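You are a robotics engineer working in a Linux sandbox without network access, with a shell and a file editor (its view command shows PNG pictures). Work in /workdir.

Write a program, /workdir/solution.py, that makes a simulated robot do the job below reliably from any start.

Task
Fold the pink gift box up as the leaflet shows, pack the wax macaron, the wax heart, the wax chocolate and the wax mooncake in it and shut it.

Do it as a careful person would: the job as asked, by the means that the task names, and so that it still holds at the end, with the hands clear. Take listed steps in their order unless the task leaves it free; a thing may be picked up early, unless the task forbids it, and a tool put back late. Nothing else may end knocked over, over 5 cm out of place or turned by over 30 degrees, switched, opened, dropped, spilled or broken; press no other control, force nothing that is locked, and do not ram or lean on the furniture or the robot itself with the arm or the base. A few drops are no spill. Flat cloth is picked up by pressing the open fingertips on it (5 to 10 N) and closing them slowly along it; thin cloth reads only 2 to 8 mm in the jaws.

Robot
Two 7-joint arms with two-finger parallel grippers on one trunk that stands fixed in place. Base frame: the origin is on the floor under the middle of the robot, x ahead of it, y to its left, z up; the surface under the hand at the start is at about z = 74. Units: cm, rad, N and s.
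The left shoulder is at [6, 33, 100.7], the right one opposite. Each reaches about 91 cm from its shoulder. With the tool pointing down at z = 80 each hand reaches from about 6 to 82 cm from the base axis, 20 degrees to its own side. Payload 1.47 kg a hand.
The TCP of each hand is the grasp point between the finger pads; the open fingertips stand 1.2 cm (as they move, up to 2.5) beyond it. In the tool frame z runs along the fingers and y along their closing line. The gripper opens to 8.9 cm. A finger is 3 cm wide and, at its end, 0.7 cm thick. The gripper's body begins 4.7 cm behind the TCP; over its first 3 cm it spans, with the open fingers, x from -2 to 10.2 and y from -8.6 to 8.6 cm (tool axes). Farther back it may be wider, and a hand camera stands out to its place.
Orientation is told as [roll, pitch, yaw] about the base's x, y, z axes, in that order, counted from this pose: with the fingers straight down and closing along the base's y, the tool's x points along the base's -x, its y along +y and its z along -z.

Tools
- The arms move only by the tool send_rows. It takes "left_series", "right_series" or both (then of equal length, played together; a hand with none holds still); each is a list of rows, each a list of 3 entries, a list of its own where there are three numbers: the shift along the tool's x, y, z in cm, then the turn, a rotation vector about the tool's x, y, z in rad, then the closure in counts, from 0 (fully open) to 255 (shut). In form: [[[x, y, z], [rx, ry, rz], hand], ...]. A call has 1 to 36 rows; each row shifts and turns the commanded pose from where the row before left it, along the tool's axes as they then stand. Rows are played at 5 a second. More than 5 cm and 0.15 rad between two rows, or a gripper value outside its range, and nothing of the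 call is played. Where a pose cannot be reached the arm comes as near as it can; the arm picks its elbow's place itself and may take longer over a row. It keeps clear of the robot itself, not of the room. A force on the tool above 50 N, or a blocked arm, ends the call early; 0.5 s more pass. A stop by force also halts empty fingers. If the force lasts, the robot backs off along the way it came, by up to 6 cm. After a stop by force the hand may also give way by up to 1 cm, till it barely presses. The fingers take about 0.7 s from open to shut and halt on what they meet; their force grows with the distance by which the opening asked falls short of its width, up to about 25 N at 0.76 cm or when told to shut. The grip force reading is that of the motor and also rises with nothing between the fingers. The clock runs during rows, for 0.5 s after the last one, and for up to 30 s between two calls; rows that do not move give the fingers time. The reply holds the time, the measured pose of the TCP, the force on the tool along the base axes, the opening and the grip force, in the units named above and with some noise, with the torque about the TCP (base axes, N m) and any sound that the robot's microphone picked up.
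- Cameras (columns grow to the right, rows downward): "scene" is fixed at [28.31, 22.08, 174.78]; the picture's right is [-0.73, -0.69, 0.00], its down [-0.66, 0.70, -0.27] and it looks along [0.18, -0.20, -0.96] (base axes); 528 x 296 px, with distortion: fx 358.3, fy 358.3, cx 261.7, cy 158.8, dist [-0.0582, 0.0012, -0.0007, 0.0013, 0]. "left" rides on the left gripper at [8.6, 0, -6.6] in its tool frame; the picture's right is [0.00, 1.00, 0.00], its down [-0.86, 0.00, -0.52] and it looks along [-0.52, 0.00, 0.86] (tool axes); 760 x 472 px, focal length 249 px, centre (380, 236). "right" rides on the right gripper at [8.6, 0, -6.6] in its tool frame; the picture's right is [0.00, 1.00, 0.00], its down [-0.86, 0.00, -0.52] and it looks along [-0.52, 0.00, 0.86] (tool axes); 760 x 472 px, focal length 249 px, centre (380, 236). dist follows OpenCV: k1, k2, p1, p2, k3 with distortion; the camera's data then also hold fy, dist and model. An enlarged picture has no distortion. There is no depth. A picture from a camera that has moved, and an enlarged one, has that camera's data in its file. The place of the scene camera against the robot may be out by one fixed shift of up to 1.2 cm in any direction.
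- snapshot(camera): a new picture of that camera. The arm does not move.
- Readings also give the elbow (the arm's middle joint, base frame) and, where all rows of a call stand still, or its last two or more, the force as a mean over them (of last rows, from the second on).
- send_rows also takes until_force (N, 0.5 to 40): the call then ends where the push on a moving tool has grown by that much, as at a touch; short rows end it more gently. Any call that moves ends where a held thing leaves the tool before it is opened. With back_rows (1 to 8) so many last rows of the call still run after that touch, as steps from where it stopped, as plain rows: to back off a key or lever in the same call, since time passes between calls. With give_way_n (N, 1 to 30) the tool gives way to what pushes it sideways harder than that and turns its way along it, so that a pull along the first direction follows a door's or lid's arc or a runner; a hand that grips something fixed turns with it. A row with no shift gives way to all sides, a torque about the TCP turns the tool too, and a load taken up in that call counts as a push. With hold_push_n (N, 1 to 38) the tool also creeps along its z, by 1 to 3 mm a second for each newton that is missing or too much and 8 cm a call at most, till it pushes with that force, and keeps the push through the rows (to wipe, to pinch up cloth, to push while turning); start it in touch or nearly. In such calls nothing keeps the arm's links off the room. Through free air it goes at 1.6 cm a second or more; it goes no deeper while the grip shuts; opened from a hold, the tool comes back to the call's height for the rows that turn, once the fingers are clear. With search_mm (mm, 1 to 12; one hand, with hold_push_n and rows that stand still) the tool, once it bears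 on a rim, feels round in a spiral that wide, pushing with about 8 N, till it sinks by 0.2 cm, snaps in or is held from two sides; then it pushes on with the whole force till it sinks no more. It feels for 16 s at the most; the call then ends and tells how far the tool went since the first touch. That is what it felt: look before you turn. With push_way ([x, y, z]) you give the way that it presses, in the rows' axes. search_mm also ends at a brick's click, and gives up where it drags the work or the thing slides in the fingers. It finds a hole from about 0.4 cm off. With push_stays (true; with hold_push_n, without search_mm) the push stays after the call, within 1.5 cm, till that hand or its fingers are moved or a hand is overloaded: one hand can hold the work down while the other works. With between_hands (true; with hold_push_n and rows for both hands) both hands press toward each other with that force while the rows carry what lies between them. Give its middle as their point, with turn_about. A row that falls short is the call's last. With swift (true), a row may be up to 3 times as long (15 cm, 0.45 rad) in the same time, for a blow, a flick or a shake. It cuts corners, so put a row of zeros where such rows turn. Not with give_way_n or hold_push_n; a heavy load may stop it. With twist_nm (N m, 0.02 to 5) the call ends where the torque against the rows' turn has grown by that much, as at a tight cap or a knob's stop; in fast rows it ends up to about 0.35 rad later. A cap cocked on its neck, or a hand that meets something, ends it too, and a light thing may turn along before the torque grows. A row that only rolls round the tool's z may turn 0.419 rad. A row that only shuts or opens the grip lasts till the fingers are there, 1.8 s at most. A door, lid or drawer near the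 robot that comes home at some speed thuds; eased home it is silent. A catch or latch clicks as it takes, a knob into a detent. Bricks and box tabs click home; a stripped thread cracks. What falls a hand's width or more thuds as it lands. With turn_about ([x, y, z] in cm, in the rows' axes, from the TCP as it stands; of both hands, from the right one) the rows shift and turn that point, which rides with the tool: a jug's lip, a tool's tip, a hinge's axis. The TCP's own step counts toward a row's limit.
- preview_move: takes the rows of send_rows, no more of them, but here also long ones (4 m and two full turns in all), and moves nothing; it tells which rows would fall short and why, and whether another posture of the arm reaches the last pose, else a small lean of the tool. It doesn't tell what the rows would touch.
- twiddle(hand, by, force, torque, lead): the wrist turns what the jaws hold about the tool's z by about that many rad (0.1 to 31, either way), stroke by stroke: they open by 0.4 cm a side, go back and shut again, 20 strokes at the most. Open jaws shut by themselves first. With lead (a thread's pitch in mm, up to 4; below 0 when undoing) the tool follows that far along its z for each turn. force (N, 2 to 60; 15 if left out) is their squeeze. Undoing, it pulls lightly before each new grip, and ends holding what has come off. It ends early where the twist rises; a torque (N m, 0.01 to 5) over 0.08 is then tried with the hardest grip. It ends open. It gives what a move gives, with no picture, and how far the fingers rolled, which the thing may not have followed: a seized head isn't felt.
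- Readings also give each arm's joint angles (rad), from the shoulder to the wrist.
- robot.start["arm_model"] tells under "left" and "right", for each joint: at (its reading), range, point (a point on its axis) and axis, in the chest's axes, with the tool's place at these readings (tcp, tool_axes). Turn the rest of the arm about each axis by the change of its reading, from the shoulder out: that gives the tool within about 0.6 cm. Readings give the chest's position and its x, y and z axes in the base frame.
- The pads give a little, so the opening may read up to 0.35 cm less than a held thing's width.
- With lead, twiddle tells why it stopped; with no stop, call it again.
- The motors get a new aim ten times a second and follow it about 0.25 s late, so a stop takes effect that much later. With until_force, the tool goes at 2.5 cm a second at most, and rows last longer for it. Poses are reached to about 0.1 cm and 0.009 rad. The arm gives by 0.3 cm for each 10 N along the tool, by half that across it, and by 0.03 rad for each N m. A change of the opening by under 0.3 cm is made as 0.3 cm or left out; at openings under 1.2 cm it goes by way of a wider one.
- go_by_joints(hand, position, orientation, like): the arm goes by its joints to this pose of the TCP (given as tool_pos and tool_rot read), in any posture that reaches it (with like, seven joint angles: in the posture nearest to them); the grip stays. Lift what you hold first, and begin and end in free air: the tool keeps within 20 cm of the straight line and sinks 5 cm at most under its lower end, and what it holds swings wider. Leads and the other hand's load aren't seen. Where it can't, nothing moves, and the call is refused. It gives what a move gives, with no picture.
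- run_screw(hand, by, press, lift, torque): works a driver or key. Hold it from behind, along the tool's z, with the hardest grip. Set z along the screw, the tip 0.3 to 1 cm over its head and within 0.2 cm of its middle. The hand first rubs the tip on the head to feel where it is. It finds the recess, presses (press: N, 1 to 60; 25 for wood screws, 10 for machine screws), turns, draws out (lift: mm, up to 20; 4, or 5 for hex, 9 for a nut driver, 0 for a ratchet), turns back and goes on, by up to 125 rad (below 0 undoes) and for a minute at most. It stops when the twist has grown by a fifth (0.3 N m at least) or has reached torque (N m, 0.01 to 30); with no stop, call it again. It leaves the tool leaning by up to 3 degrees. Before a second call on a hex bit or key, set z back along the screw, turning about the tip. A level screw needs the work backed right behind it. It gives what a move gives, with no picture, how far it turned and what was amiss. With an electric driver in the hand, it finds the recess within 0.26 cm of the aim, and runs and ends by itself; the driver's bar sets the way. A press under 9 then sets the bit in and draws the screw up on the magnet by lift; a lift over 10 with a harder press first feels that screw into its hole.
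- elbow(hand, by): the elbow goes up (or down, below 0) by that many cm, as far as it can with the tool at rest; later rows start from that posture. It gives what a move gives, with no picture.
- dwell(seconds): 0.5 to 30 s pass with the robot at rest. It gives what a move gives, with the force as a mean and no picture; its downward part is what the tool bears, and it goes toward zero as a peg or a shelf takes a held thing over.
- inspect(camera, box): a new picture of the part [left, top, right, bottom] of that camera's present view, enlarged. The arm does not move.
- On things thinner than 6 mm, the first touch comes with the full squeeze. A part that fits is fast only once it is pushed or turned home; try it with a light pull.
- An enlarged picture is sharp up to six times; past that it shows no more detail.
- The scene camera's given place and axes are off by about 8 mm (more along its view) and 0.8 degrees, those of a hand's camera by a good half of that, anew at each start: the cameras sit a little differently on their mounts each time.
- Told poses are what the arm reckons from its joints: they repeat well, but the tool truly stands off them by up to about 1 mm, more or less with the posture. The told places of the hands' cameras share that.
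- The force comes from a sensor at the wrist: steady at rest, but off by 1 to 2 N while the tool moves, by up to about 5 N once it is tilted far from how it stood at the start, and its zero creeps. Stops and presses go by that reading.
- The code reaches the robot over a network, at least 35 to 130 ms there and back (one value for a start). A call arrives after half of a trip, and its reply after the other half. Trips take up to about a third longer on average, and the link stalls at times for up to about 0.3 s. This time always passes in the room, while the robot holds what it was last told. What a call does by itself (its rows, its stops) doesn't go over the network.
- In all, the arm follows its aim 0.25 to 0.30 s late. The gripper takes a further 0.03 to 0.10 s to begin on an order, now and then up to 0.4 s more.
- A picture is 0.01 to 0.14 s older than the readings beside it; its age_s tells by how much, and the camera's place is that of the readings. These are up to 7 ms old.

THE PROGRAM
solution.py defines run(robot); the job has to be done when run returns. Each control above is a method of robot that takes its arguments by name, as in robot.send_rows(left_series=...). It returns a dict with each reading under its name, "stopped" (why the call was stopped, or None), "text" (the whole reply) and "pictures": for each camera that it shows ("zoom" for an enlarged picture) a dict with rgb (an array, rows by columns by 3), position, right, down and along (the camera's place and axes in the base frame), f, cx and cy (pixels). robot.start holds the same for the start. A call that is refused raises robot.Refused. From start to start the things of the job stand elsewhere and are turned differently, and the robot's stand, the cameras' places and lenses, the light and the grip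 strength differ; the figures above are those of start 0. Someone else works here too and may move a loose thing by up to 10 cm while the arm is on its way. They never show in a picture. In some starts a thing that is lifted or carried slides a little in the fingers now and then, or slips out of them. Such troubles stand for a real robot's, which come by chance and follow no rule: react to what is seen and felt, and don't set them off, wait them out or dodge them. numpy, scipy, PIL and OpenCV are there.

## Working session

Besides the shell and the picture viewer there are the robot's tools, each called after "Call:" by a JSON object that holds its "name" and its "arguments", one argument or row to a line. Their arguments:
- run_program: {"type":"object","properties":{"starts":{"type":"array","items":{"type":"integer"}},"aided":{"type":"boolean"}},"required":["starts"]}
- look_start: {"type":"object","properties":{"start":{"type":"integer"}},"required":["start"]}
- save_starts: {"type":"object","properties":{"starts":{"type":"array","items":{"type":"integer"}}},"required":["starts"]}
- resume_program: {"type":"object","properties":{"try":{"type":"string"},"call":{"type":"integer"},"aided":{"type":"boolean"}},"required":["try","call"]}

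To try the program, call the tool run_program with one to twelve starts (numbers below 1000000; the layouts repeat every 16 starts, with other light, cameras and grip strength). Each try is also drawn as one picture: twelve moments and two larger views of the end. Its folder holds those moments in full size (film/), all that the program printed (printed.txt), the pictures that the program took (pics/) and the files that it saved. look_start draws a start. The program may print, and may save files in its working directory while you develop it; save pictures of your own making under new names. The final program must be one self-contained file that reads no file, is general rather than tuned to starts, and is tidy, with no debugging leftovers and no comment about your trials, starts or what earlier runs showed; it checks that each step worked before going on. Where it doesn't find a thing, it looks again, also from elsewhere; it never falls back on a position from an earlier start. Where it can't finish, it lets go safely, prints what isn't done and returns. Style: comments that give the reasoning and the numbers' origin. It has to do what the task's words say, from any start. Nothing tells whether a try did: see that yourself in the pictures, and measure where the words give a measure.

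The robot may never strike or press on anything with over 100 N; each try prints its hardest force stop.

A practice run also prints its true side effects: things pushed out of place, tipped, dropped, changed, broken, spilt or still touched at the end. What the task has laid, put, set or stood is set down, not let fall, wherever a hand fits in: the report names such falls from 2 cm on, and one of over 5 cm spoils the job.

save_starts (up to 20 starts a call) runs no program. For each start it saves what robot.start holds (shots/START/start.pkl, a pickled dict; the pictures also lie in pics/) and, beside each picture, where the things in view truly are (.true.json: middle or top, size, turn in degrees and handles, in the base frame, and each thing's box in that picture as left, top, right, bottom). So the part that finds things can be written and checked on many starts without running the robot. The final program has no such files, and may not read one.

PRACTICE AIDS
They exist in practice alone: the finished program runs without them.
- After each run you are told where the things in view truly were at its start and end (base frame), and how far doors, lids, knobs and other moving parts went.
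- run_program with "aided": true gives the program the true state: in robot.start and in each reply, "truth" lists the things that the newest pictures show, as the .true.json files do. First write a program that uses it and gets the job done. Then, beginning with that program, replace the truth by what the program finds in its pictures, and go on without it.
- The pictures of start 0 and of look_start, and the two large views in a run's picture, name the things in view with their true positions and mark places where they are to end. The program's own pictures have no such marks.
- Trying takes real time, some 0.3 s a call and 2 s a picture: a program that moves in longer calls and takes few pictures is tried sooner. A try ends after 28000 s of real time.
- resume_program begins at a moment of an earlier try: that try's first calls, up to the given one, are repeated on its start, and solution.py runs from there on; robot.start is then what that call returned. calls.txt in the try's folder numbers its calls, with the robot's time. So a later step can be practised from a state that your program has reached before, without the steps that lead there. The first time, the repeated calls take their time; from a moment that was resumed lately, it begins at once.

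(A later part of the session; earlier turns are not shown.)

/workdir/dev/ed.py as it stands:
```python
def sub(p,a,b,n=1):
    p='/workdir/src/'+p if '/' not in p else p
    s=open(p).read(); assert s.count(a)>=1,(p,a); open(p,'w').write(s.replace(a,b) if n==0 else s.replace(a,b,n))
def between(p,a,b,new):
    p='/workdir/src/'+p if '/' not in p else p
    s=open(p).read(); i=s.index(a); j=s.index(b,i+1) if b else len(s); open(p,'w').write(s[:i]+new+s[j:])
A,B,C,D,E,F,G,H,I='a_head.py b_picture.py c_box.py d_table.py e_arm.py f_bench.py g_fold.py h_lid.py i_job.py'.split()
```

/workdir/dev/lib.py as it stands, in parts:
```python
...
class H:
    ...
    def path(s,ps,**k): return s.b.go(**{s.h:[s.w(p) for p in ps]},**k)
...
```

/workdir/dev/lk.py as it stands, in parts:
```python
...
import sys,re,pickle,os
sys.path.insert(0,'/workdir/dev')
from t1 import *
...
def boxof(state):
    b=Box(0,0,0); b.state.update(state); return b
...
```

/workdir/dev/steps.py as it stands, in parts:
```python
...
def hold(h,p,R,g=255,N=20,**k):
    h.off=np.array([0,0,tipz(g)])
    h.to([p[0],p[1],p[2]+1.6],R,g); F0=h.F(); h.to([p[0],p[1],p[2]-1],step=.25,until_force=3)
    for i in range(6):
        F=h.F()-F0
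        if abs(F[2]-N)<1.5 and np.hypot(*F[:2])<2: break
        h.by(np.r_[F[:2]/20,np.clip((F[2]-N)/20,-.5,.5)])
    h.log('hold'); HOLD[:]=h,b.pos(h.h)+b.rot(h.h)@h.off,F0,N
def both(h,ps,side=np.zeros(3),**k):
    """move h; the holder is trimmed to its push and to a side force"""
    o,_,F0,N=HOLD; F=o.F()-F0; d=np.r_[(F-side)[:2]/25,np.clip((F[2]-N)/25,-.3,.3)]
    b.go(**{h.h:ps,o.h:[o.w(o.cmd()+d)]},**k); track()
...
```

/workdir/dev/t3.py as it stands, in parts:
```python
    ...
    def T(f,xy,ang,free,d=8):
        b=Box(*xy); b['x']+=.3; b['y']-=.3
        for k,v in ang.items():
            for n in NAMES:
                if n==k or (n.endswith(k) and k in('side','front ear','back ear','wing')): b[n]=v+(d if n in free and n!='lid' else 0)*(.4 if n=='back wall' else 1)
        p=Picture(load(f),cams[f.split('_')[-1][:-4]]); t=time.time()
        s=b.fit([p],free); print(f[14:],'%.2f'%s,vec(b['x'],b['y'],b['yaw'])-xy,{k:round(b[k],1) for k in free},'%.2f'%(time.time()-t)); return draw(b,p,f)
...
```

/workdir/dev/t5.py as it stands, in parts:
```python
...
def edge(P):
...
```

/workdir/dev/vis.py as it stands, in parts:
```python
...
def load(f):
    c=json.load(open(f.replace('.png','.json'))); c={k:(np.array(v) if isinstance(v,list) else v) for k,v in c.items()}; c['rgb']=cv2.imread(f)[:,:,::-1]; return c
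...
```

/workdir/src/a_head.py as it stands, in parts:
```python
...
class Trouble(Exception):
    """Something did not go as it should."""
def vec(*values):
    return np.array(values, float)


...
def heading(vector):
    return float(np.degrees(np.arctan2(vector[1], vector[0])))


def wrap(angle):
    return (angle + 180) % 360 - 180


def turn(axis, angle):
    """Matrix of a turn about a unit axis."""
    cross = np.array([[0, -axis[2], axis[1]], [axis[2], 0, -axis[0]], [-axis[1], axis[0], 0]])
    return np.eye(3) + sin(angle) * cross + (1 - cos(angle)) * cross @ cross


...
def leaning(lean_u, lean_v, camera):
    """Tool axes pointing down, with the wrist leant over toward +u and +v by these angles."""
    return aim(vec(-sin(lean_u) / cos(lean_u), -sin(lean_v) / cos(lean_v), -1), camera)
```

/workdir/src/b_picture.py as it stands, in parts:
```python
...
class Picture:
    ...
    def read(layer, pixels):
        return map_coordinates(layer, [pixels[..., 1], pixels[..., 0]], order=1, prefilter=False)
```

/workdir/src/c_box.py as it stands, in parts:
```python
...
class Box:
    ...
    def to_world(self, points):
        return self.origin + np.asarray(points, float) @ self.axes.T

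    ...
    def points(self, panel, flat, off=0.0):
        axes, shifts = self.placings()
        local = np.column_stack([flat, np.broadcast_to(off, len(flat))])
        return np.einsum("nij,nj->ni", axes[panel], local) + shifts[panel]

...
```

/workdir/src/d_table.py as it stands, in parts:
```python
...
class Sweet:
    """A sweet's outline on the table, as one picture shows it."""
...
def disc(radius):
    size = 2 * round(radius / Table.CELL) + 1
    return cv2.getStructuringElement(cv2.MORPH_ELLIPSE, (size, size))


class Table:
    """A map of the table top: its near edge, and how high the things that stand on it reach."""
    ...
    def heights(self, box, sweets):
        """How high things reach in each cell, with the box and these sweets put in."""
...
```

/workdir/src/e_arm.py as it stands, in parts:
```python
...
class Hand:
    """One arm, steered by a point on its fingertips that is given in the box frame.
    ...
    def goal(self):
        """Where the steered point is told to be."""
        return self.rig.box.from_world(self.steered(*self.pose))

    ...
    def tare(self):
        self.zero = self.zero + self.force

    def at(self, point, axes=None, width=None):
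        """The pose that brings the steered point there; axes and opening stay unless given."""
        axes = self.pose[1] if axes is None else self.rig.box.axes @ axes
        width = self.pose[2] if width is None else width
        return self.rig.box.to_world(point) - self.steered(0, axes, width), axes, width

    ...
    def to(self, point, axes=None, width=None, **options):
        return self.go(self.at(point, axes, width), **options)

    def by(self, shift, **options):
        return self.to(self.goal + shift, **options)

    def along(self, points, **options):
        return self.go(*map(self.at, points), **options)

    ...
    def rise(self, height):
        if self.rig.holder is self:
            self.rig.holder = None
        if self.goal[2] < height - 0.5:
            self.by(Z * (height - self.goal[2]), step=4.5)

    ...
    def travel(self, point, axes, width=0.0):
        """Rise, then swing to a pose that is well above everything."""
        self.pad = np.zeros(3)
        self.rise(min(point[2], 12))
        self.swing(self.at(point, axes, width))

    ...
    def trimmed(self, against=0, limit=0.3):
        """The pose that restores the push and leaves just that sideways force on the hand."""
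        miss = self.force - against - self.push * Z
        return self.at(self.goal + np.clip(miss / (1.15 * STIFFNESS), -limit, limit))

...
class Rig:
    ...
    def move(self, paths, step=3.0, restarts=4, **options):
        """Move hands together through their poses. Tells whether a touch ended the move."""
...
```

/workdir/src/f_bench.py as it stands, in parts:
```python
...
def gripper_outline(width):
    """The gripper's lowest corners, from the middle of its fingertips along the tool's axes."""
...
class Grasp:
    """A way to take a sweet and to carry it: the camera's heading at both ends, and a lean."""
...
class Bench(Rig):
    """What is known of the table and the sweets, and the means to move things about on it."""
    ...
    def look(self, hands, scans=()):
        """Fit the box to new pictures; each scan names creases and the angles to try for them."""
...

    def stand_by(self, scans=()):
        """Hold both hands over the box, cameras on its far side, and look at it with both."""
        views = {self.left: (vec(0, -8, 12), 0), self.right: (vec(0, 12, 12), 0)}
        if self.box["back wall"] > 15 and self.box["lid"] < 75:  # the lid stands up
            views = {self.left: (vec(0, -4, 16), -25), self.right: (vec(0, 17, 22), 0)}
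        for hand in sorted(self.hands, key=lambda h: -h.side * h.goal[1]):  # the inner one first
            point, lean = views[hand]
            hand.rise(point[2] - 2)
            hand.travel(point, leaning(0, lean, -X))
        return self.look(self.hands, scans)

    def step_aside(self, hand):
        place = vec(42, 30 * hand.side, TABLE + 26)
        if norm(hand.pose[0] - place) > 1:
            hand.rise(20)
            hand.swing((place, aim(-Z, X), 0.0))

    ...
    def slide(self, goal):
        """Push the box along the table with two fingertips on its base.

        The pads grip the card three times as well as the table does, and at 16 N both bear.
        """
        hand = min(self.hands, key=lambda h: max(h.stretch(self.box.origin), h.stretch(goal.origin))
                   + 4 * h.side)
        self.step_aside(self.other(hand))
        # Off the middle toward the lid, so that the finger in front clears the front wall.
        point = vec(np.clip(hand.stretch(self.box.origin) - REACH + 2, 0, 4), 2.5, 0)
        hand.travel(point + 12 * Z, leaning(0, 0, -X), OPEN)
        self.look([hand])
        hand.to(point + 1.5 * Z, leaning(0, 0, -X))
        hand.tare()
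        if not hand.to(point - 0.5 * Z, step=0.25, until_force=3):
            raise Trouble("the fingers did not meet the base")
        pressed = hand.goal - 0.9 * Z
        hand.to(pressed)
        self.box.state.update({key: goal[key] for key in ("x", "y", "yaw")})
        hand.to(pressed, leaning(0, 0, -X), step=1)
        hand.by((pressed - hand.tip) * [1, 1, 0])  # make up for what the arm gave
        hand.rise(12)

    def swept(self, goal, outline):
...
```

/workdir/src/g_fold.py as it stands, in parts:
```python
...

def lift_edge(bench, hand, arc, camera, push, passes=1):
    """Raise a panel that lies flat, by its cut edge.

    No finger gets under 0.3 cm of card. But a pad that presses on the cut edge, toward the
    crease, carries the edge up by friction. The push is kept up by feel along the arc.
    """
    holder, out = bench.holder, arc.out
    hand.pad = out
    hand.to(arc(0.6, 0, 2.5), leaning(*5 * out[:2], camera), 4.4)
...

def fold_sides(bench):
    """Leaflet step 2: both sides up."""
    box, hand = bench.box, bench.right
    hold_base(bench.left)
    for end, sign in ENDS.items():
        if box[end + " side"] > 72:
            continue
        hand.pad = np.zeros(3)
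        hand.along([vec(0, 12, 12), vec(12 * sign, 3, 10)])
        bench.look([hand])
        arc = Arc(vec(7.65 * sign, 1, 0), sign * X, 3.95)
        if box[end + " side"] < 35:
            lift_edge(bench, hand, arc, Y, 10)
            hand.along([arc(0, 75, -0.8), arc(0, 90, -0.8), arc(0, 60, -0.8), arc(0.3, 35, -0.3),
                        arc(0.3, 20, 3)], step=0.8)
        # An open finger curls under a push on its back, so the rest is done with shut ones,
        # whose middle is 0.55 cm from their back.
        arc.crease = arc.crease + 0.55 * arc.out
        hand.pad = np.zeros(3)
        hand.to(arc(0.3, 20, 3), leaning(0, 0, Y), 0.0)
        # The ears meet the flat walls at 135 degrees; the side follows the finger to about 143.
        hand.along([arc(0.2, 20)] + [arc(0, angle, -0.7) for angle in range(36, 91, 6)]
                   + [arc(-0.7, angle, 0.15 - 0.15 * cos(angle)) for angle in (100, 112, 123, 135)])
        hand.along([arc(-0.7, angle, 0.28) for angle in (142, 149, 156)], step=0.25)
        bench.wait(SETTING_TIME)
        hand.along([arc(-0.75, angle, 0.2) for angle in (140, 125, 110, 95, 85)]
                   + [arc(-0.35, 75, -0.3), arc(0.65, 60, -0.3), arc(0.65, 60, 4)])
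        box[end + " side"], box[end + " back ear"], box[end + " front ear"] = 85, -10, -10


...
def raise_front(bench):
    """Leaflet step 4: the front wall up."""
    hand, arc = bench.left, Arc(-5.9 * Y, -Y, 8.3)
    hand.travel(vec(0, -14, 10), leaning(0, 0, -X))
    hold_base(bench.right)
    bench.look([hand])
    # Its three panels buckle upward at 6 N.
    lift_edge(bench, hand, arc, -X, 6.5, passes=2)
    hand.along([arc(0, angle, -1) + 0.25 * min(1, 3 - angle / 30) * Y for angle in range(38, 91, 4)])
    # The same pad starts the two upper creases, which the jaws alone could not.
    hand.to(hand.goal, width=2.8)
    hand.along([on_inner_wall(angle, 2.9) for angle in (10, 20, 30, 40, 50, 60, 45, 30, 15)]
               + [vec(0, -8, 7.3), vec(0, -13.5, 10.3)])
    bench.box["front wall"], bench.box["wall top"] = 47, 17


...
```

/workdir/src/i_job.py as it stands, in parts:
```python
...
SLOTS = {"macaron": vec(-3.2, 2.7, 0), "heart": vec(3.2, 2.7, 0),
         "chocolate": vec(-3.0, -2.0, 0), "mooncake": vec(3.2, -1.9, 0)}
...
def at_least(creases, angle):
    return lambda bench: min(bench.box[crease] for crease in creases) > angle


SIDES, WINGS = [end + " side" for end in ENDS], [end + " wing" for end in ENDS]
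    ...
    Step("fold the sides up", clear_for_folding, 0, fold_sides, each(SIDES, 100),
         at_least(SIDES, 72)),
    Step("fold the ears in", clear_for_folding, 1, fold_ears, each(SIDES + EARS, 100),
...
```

View /workdir/view/a.png

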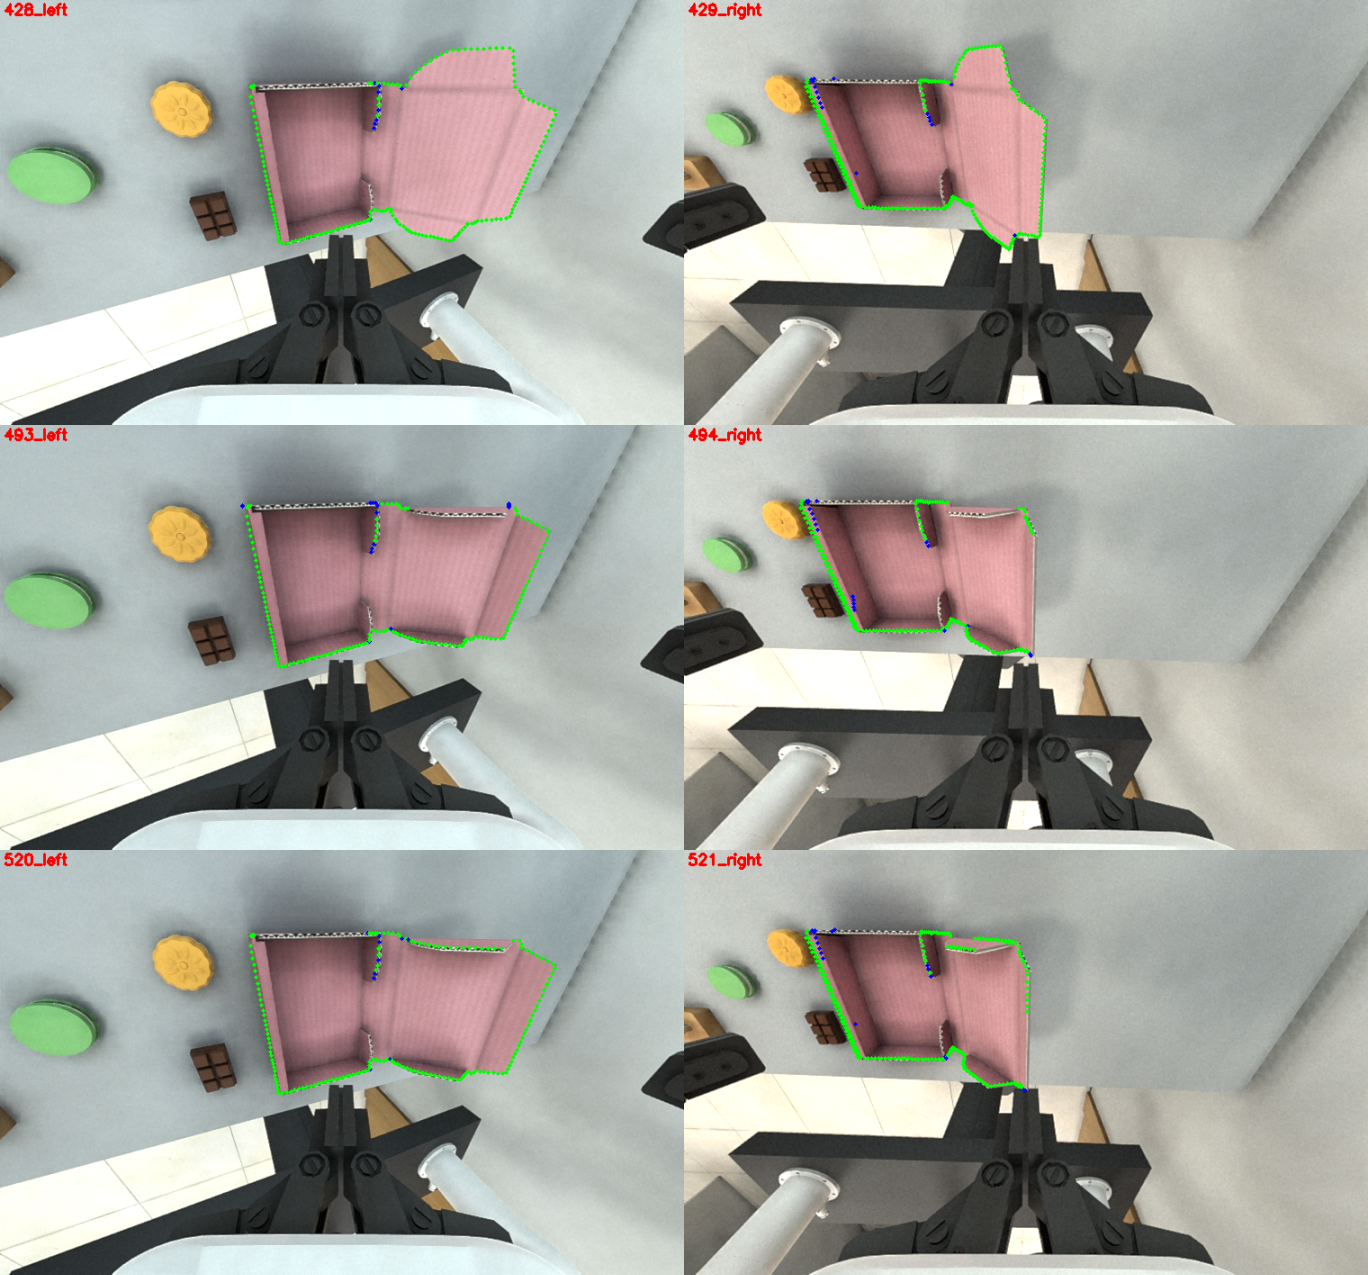

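```bash
cd /workdir && python3 - <<'E'
import sys; sys.path.insert(0,'/workdir/dev')
from ed import *
between(F,'    def stand_by(','    def step_aside(','''    def stand_by(self, scans=()):
        """Hold both hands over the box, and look at it with both."""
        down = leaning(0, 0, -X)
        views = {self.left: (vec(0, -8, 12), down), self.right: (vec(0, 12, 12), down)}
        if self.box["back wall"] > 15 and self.box["lid"] < 75:
            # The lid stands up, and each camera sees the face of the wing across from it.
            views = {self.left: (vec(0, -4, 16), leaning(0, -25, X)), self.right: (vec(0, 17, 22), down)}
        for hand in sorted(self.hands, key=lambda h: -h.side * h.goal[1]):  # the inner one first
            hand.rise(views[hand][0][2] - 2)
            hand.travel(*views[hand])
        return self.look(self.hands, scans)

''')
sub(F,'''        hand.to(pressed, leaning(0, 0, -X), step=1)
        hand.by((pressed - hand.tip) * [1, 1, 0])  # make up for what the arm gave
        hand.rise(12)
''','''        hand.to(pressed, leaning(0, 0, -X), step=1)
        hand.by((pressed - hand.tip) * [1, 1, 0])  # make up for what the arm gave
        hand.rise(12)
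''')
between(G,'def lift_edge(','def fold_sides(','''def drag_up(bench, hand, arc, camera, push, stride):
    """Carry a flat panel's cut edge up on the pad by friction. Returns the angle reached.

    No finger gets under 0.3 cm of card, but a pad that presses on the cut edge, toward the
    crease, takes it along. The push is kept up by feel along the arc.
    """
    holder, out = bench.holder, arc.out
    hand.to(arc(0.6, 0, 2.5), leaning(*5 * out[:2], camera), 4.4)
    hand.tare()
    hand.to(arc(0.6, 0, -0.15), step=0.5)
    hand.to(arc(-0.5, 0, -0.15), step=0.25)
    gripping, reached = False, 0
    for _ in range(40):
        tip = hand.tip - arc.crease
        angle = heading((tip @ out, tip[2]))
        radial, force = arc.radial(angle), hand.force
        if (gripping and reached > 3 and force @ radial < 1.5) or tip @ radial < arc.length - 1.5:
            break  # the edge has slid off the pad
        reached = angle
        if angle > 40:
            break
        lack = push * (1 if angle < 25 else 0.9) - force @ radial
        inward = np.clip(lack / 13, -0.2, 0.4)
        if gripping and lack < 2.5:
            step, inward = stride, inward + stride ** 2 / arc.length
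        else:  # first take the fingertip's weight off the table
            step = 0 if gripping else 0.05 * np.clip(force[2] - 2, -2, 4)
            gripping |= lack < 1.2 and force[2] < 4.5
        shift = arc.radial(angle + 90) * step - radial * inward
        # The table's friction bears 4 N of the push, and the holding hand the rest.
        borne = -out * max(0, min(push, force @ out + 3) - 4)
        bench.move({hand: [hand.at(hand.goal + shift)], holder: [holder.trimmed(borne)]}, step=0.7)
    away = [arc(0.1, 0.9 * reached, 0.1), arc(0.8, 0.7 * reached, 0.3), arc(0.8, 0, 1.5)]
    bench.move({hand: list(map(hand.at, away)), holder: [holder.trimmed()]}, step=0.7)
    return reached


def lift_edge(bench, hand, arc, camera, push, stride):
    """Raise a panel that lies flat, and end with the pad's face behind its edge."""
    hand.pad = out = arc.out
    # An edge that slips off early stays a little raised, which gives the next pass a better hold.
    if not any(drag_up(bench, hand, arc, camera, push, stride) > 36 for _ in range(4)):
        raise Trouble("the edge does not come up")
    hand.to(arc(0.7, 0, 1), leaning(*12 * out[:2], camera))
    hand.to(arc(0.4, 0, 0.2), step=0.7)
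    touched, stride = False, min(arc.length / 4, 2.2)
    for _ in range(30):
        tip, felt = hand.tip - arc.crease, hand.force @ out
        if tip[2] > 0.55 * arc.length - 1.1 or (felt < 0.7 if touched else tip @ out < 0.7 * arc.length):
            break
        touched |= felt > 2
        inward = np.clip((0.65 * push - felt) / 15 + 0.12 * stride * touched, 0, 0.5 * stride)
        hand.by(0.28 * stride * touched * Z - inward * out)


''')
sub(G,'lift_edge(bench, hand, arc, Y, 10)','lift_edge(bench, hand, arc, Y, 10, 0.4)')
sub(G,'lift_edge(bench, hand, arc, -X, 6.5, passes=2)','lift_edge(bench, hand, arc, -X, 6.5, 1.2)')
sub(G,'if box[end + " side"] > 72:','if box[end + " side"] > 66:')
sub(I,'at_least(SIDES, 72)','at_least(SIDES, 66)')
E
cat > dev/pg.py <<'E'
import sys; sys.path.insert(0,'/workdir/dev')
from lk import *
exec(''.join(open(f).read() for f in sorted(glob.glob('/workdir/src/[e-i]_*.py'))))
def fake(path):
    st=pickle.load(open(path,'rb')); be=Bench.__new__(Bench); be.box=boxof(st['box']); be.sweets={k:Sweet(k,np.array(o)) for k,o in st['sweets'].items()}
    t=be.table=Table.__new__(Table); t.points=t.CORNER+t.CELL*np.moveaxis(np.indices(t.SHAPE),0,-1); t.edge=st['edge']; t.on_top=t.points[...,0]>t.edge+1; t.clutter=np.float32(st['clutter'])
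    be.hands=[]
    for n,s in (('left',1),('right',-1)):
        h=Hand.__new__(Hand); h.name,h.side,h.shoulder=n,s,vec(6,33*s,100.7); be.hands.append(h)
    be.left,be.right=be.hands; return be
E
cat > /tmp/a.py <<'E'
import sys; sys.path.insert(0,'/workdir/dev')
from pg import *
be=fake('/workdir/runs/069_start2/state_471.pkl')
H=be.table.heights(be.box,be.sweets.values())
for name,slot in SLOTS.items():
    sw=be.sweets[name]; spot=be.box.to_world(slot)[:2]; put=wrap(be.box['yaw']-90)
    for lean in (0,12,24,34,-12,-24,-34):
        g=Grasp(sw,put,put,lean); c=gripper_outline(g.opening)@g.leant.T@turn(Z,put).T+vec(*spot,g.low+.3)
        out=[]
        for r in (.4,1.3):
            lay=cv2.dilate(H,disc(r)); d=np.clip(be.table.read(lay,c)-c[:,2],0,2); out.append(d.sum())
            if r==.4: bad=gripper_outline(g.opening)[d>0]
        print(name,lean,np.round(out,1),bad.round(1).tolist())
E
python3 /tmp/a.py; grep -E "put_down|grip" runs/069_start2/log.txt | awk '$1>470 && $1<525' | cut -d'|' -f1,2 | cut -c1-130
```

```text
macaron 0 [ 4. 10.] [[-0.8, 4.2, -1.0], [0.8, 4.2, -1.0]]
macaron 12 [ 4. 10.] [[-0.8, 4.2, -1.0], [0.8, 4.2, -1.0]]
macaron 24 [3.6 9.6] [[-0.8, 4.2, -1.0], [0.8, 4.2, -1.0]]
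macaron 34 [ 8.9 17.6] [[-0.8, 4.2, -1.0], [0.8, 4.2, -1.0], [-5.7, 0.0, -9.6], [-5.7, 0.0, -9.6], [-5.7, -1.5, -9.6], [-5.7, 1.5, -9.6], [-5.0, -3.5, -17.4]]
macaron -12 [ 4. 10.] [[-0.8, 4.2, -1.0], [0.8, 4.2, -1.0]]
macaron -24 [3.6 9.6] [[-0.8, 4.2, -1.0], [0.8, 4.2, -1.0]]
macaron -34 [3.4 9.2] [[-0.8, 4.2, -1.0], [0.8, 4.2, -1.0], [10.8, 0.0, -8.1], [10.8, 0.0, -8.1], [10.8, 2.2, -8.1]]
heart 0 [2. 8.] [[-0.8, -4.0, -1.0]]
heart 12 [2. 8.] [[-0.8, -4.0, -1.0]]
heart 24 [2.  7.7] [[-0.8, -4.0, -1.0]]
heart 34 [ 7.6 15.8] [[-0.8, -4.0, -1.0], [-5.7, 0.0, -9.7], [-5.7, 0.0, -9.7], [-5.7, -1.5, -9.7], [-5.7, 1.5, -9.7], [-5.0, 3.5, -17.4]]
heart -12 [2. 8.] [[-0.8, -4.0, -1.0]]
heart -24 [1.4 7.7] [[-0.8, -4.0, -1.0]]
heart -34 [1.1 7.2] [[-0.8, -4.0, -1.0]]
chocolate 0 [ 4. 10.] [[-0.8, 4.5, -1.0], [0.8, 4.5, -1.0]]
chocolate 12 [ 4. 10.] [[-0.8, 4.5, -1.0], [0.8, 4.5, -1.0]]
chocolate 24 [3.6 9.6] [[-0.8, 4.5, -1.0], [0.8, 4.5, -1.0]]
chocolate 34 [3.4 9.1] [[-0.8, 4.5, -1.0], [0.8, 4.5, -1.0]]
chocolate -12 [ 4. 10.] [[-0.8, 4.5, -1.0], [0.8, 4.5, -1.0]]
chocolate -24 [3.6 9.6] [[-0.8, 4.5, -1.0], [0.8, 4.5, -1.0]]
chocolate -34 [3.4 9.1] [[-0.8, 4.5, -1.0], [0.8, 4.5, -1.0]]
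mooncake 0 [ 4. 10.] [[-0.8, -4.1, -1.0], [0.8, -4.1, -1.0]]
mooncake 12 [ 4. 10.] [[-0.8, -4.1, -1.0], [0.8, -4.1, -1.0]]
mooncake 24 [3.7 9.7] [[-0.8, -4.1, -1.0], [0.8, -4.1, -1.0]]
mooncake 34 [3.4 9.2] [[-0.8, -4.1, -1.0], [0.8, -4.1, -1.0]]
mooncake -12 [ 4. 10.] [[-0.8, -4.1, -1.0], [0.8, -4.1, -1.0]]
mooncake -24 [3.7 9.7] [[-0.8, -4.1, -1.0], [0.8, -4.1, -1.0]]
mooncake -34 [3.4 9.2] [[-0.8, -4.1, -1.0], [0.8, -4.1, -1.0]]
480 815 grip:643<pick_up:1093 send | l [ -1.86 -20.88   1.21] F[-0.   0.1 -0.4] w4.07 
481 821 put_down:1105<carry:1132 send | l [-3.36  2.64  5.82] F[ 0.2 -0.  -0.8] w4.07 
482 824 put_down:1108<carry:1132 send | l [-3.35  2.72  1.55] F[ 0.1 -0.6 -0.2] w4.07 
483 826 grip:643<put_down:1113 send | l [-3.31  2.64  1.66] F[ 0.2 -0.2 -0.4] w4.86 
494 838 grip:643<pick_up:1093 send | l [-18.57 -11.99   1.19] F[ 0.4  0.1 -0.4] w3.80 
495 844 put_down:1105<carry:1132 send | l [3.18 2.72 5.7 ] F[ 0.2 -0.3 -0.9] w3.80 
496 846 put_down:1108<carry:1132 send | l [3.17 2.75 1.49] F[ 0.4 -0.4 -0.2] w3.80 
497 848 grip:643<put_down:1113 send | l [3.17 2.7  1.56] F[ 0.4 -0.3 -0.4] w4.56 
508 860 grip:643<pick_up:1093 send | l [  4.57 -11.89   1.11] F[ 0.3  0.2 -0.3] w4.79 
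509 864 put_down:1105<carry:1132 send | l [-2.98 -2.05  5.92] F[-0.  -0.1 -0.5] w4.79 
510 867 put_down:1108<carry:1132 send | l [-3.04 -1.97  1.42] F[ 0.1  0.3 -0.1] w4.79 
511 869 grip:643<put_down:1113 send | l [-3.04 -1.82  1.65] F[ 0.   0.3 -0.3] w5.59 
522 879 grip:643<pick_up:1093 send | l [ -5.62 -11.4    1.19] F[-0.2 -0.1 -0.3] w4.07 
523 885 put_down:1105<carry:1132 send | l [ 3.2  -1.88  6.01] F[ 0.2  0.2 -0.5] w4.07 
524 888 put_down:1108<carry:1132 send | l [ 3.18 -1.8   1.51] F[ 0.1 -0.   0.2] w4.07 
```

```bash
cd /workdir; wc -l src/*.py; ls runs | tail -5; cat src/a_head.py src/e_arm.py
```

```text
   74 src/a_head.py
   80 src/b_picture.py
  264 src/c_box.py
  139 src/d_table.py
  247 src/e_arm.py
  338 src/f_bench.py
  225 src/g_fold.py
  205 src/h_lid.py
  157 src/i_job.py
 1729 total
068_start2
069_start0
069_start1
069_start2
070_start1
"""Fold the pink gift box as its leaflet shows, pack the four wax sweets and shut it.

Lengths are in cm, forces in N and angles in degrees. The box frame has its origin on the
table under the middle of the box's base; +u runs along the front wall toward the robot,
+v toward the lid (the robot's right) and +z up.
"""
import re
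from collections import namedtuple
from contextlib import suppress
from itertools import product

import cv2
import numpy as np
from scipy.ndimage import distance_transform_edt, map_coordinates
from scipy.spatial.transform import Rotation

TABLE = 74.0  # height of the table top, as the task gives it
X, Y, Z = np.eye(3)


class Trouble(Exception):
    """Something did not go as it should."""


def vec(*values):
    return np.array(values, float)


def norm(vector):
    return float(np.linalg.norm(vector))


def unit(vector):
    return np.asarray(vector, float) / norm(vector)


def sin(angle):
    return np.sin(np.radians(angle))


def cos(angle):
    return np.cos(np.radians(angle))


def heading(vector):
    return float(np.degrees(np.arctan2(vector[1], vector[0])))


def wrap(angle):
    return (angle + 180) % 360 - 180


def turn(axis, angle):
    """Matrix of a turn about a unit axis."""
    cross = np.array([[0, -axis[2], axis[1]], [axis[2], 0, -axis[0]], [-axis[1], axis[0], 0]])
    return np.eye(3) + sin(angle) * cross + (1 - cos(angle)) * cross @ cross


def level(angle):
    """The level unit vector with that heading."""
    return vec(cos(angle), sin(angle), 0)


def aim(fingers, camera):
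    """Tool axes with z along `fingers` and x, the camera's side, toward `camera`."""
    z = unit(fingers)
    x = unit(camera - z * (z @ camera))
    return np.column_stack([x, np.cross(z, x), z])


def leaning(lean_u, lean_v, camera):
    """Tool axes pointing down, with the wrist leant over toward +u and +v by these angles."""
    return aim(vec(-sin(lean_u) / cos(lean_u), -sin(lean_v) / cos(lean_v), -1), camera)



# ---------------------------------------------------------------------------- the arms

OPEN = 8.89  # the opening at 0 counts; it falls evenly to nothing at 255
DOWN = np.diag([-1.0, 1.0, -1.0])  # the tool's axes at zero roll, pitch and yaw
WRIST = 17.4  # from the shut fingertips back to the wrist's bend
REACH = 69.0  # level distance from the shoulder up to which the wrist still works freely
STIFFNESS = 20.0  # N for each cm by which a hand is held off its commanded pose


def beyond(width):
    """How far the fingertips stand beyond the TCP; they swing on an arc as they close."""
    return np.interp(width, [0, 1.9, 4.4, 6.7, OPEN], [2.43, 2.51, 2.38, 1.94, 1.24])


class Hand:
    """One arm, steered by a point on its fingertips that is given in the box frame.

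    A pose is (TCP, tool axes, opening) in the base frame; `pose` holds the commanded one.
    """

    def __init__(self, rig, name, side):
        self.rig, self.name, self.side = rig, name, side
        self.shoulder = vec(6, 33 * side, 100.7)
        self.camera = Camera()
        self.pad = np.zeros(3)  # steer the pad on this side; if zero, the middle between them
        self.zero = np.zeros(3)
        self.push = 0
        self.pose = *self.measured, self.read("width")

    def read(self, key):
        return self.rig.reading[f"{self.name}_{key}"]

    @property
    def measured(self):
        axes = Rotation.from_euler("xyz", self.read("tool_rot")).as_matrix() @ DOWN
        return vec(*self.read("tool_pos")), axes

    def sync(self):
        """Take the measured pose as the commanded one, as the robot does after a stop."""
        self.pose = *self.measured, self.pose[2]

    def steered(self, place, axes, width):
        side = np.sign(axes[:, 1] @ self.rig.box.axes @ self.pad)
        return place + axes @ vec(0, side * width / 2, beyond(width))

    @property
    def tip(self):
        """Where the steered point is."""
        return self.rig.box.from_world(self.steered(*self.measured, self.pose[2]))

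    @property
    def goal(self):
        """Where the steered point is told to be."""
        return self.rig.box.from_world(self.steered(*self.pose))

    @property
    def force(self):
        mean = self.rig.reading.get(self.name + "_mean force", self.read("contact_force"))
        return vec(*mean) @ self.rig.box.axes - self.zero

    def tare(self):
        self.zero = self.zero + self.force

    def at(self, point, axes=None, width=None):
        """The pose that brings the steered point there; axes and opening stay unless given."""
        axes = self.pose[1] if axes is None else self.rig.box.axes @ axes
        width = self.pose[2] if width is None else width
        return self.rig.box.to_world(point) - self.steered(0, axes, width), axes, width

    def go(self, *poses, **options):
        return self.rig.move({self: poses}, **options)

    def to(self, point, axes=None, width=None, **options):
        return self.go(self.at(point, axes, width), **options)

    def by(self, shift, **options):
        return self.to(self.goal + shift, **options)

    def along(self, points, **options):
        return self.go(*map(self.at, points), **options)

    def grip(self, width):
        """Open or shut the fingers where they are, and return the opening that results."""
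        self.go(*[(*self.pose[:2], width)] * 4)
        return self.read("width")

    def outward(self, place):
        return heading(place[:2] - self.shoulder[:2])

    def stretch(self, place):
        return norm(place[:2] - self.shoulder[:2])

    def posture(self, place, axes):
        """Joint angles for a pose with the arm in one upright plane, clear of the room's walls.

        Found by damped least squares on the robot's own arm model, its third joint held at 0.
        """
        model, chest = self.rig.arm_model[self.name], vec(*self.rig.reading["chest position"])

        def forward(angles):
            turned, shift, points, ways = np.eye(3), np.zeros(3), [], []
            for point, axis, change in zip(chest + model["point"], model["axis"], angles - model["at"]):
                points.append(turned @ point + shift)
                ways.append(turned @ axis)
                step = turn(axis, np.degrees(change))
                shift, turned = shift + turned @ (point - step @ point), turned @ step
            tool = turned @ np.transpose(model["tool_axes"])
            return turned @ (chest + model["tcp"]) + shift, tool, np.array(points), np.array(ways)

        # The first and last joints count the other way round in the left arm.
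        twist = wrap(heading(axes[:, 0]) - self.outward(place))
        angles = vec(-self.side * np.radians(self.outward(place)), 0.3, 0, 1.9, 0, 0.95,
                     self.side * np.radians(twist))
        free = [0, 1, 3, 4, 5, 6]
        for _ in range(60):
            tcp, tool, points, ways = forward(angles)
            miss = np.r_[(place - tcp) / 30, Rotation.from_matrix(axes @ tool.T).as_rotvec()]
            if norm(miss) < 1e-3:
                break
            slopes = np.vstack([np.cross(ways, tcp - points).T / 30, ways.T])[:, free]
            step = slopes.T @ np.linalg.solve(slopes @ slopes.T + 1e-3 * np.eye(6), miss)
            angles[free] += step * min(1, 0.2 / abs(step).max())
        return np.clip(np.radians(wrap(np.degrees(angles))), -3.05, 3.05)

    def rise(self, height):
        if self.rig.holder is self:
            self.rig.holder = None
        if self.goal[2] < height - 0.5:
            self.by(Z * (height - self.goal[2]), step=4.5)

    def swing(self, pose):
        """Go through free air by the joints, which also brings a drifted elbow back."""
        place, axes, width = pose
        turns = Rotation.from_matrix(axes @ DOWN).as_euler("xyz")
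        self.rig.call("go_by_joints", hand=self.name, position=place.tolist(),
                      orientation=turns.tolist(), like=self.posture(place, axes).tolist())
        self.pose = place, axes, self.pose[2]
        if abs(width - self.pose[2]) > 0.05:
            self.go(pose)

    def travel(self, point, axes, width=0.0):
        """Rise, then swing to a pose that is well above everything."""
        self.pad = np.zeros(3)
        self.rise(min(point[2], 12))
        self.swing(self.at(point, axes, width))

    def press(self, point, axes, push):
        """Come down on a point with shut fingers, and hold the box there with that push."""
        self.pad = np.zeros(3)
        self.to(point + 1.6 * Z, axes, 0.0)
        self.tare()
        self.to(point - Z, step=0.25, until_force=3)
        self.push = push
        self.bear_down()
        self.rig.holder = self

    def bear_down(self):
        for _ in range(7):
            if abs(self.force[2] - self.push) < 1.5 and norm(self.force[:2]) < 2:
                return
            self.go(self.trimmed(limit=0.5))
        if self.force[2] < self.push / 2:
            raise Trouble("the hand found nothing to press on")

    def trimmed(self, against=0, limit=0.3):
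        """The pose that restores the push and leaves just that sideways force on the hand."""
        miss = self.force - against - self.push * Z
        return self.at(self.goal + np.clip(miss / (1.15 * STIFFNESS), -limit, limit))

    def rows(self, poses, step):
        """Cut straight moves through the poses into steps that one row may make."""
        cut, (place, axes, _) = [], self.pose
        for goal, goal_axes, width in poses:
            turning = Rotation.from_matrix(axes.T @ goal_axes).as_rotvec()
            count = int(max(norm(goal - place) / step, norm(turning) / 0.135) + 1 - 1e-6) or 1
            cut += [(place + (goal - place) * share,
                     axes @ Rotation.from_rotvec(turning * share).as_matrix(), width)
                    for share in np.arange(1, count + 1) / count]
            place, axes = goal, goal_axes
        return cut

    def row(self, pose):
        """The row that takes the commanded pose on to this one."""
        (place, axes, _), self.pose = self.pose, pose
        return [(axes.T @ (pose[0] - place)).tolist(),
                Rotation.from_matrix(axes.T @ pose[1]).as_rotvec().tolist(),
                float(np.clip(255 * (1 - pose[2] / OPEN), 0, 255))]


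class Rig:
    """Both arms and the box that they work on."""

    def __init__(self, robot):
        self.robot, self.reading, self.arm_model = robot, robot.start, robot.start["arm_model"]
        self.box = Box(55, 0, 180)  # in front of the robot, until the pictures tell better
        self.hands = self.left, self.right = Hand(self, "left", 1), Hand(self, "right", -1)
        self.holder = None  # the hand that presses the box on the table
        self.carrier = None  # the hand that holds a sweet
        self.clicked = False

    def call(self, tool, **arguments):
        held_at = self.holder and self.holder.steered(*self.holder.measured, 0)
        try:
            self.reading = getattr(self.robot, tool)(**arguments)
        except self.robot.Refused as refusal:
            raise Trouble(f"the robot refused a move ({refusal})") from None
        if self.holder:  # the card sticks to the fingers better than to the table
            shift = self.holder.steered(*self.holder.measured, 0) - held_at
            self.box["x"], self.box["y"] = (self.box.origin + shift)[:2]
        self.clicked |= "click" in self.reading["text"]
        return self.reading["stopped"] or ""

    def wait(self, seconds):
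        self.call("dwell", seconds=seconds)

    def picture(self, hand):
        return Picture(self.robot.snapshot(camera=hand.name)["pictures"][hand.name], hand.camera)

    def move(self, paths, step=3.0, restarts=4, **options):
        """Move hands together through their poses. Tells whether a touch ended the move."""
        paths = {hand: hand.rows(poses, step) for hand, poses in paths.items()}
        count = max(map(len, paths.values()))
        paths = {hand: path + path[-1:] * (count - len(path)) for hand, path in paths.items()}
        for first in range(0, count, 36):
            series = {hand.name + "_series": [hand.row(pose) for pose in path[first:first + 36]]
                      for hand, path in paths.items()}
            stopped = self.call("send_rows", **series, **options)
            if not stopped and "out of reach" not in self.reading["text"]:
                continue
            short = max(norm(hand.measured[0] - hand.pose[0]) for hand in paths)
            for hand in self.hands if stopped else paths:
                hand.sync()
            if "as much as was asked" in stopped:
                return True
            if "left the tool" in stopped and not self.carrier and restarts:
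                # Card that springs off an open finger ends a call too; the rest is still due.
                row = re.search(r"row (\d+)", stopped)
                rest = min(first + (int(row[1]) if row else 36), count) - 1
                paths = {hand: path[rest:] for hand, path in paths.items()}
                if self.holder and self.holder not in paths:
                    self.holder.bear_down()  # a stop takes the push off both hands
                return self.move(paths, step, restarts - 1, **options)
            if stopped or short > 1:
                raise Trouble(stopped or "a pose was out of reach")
        return False
```

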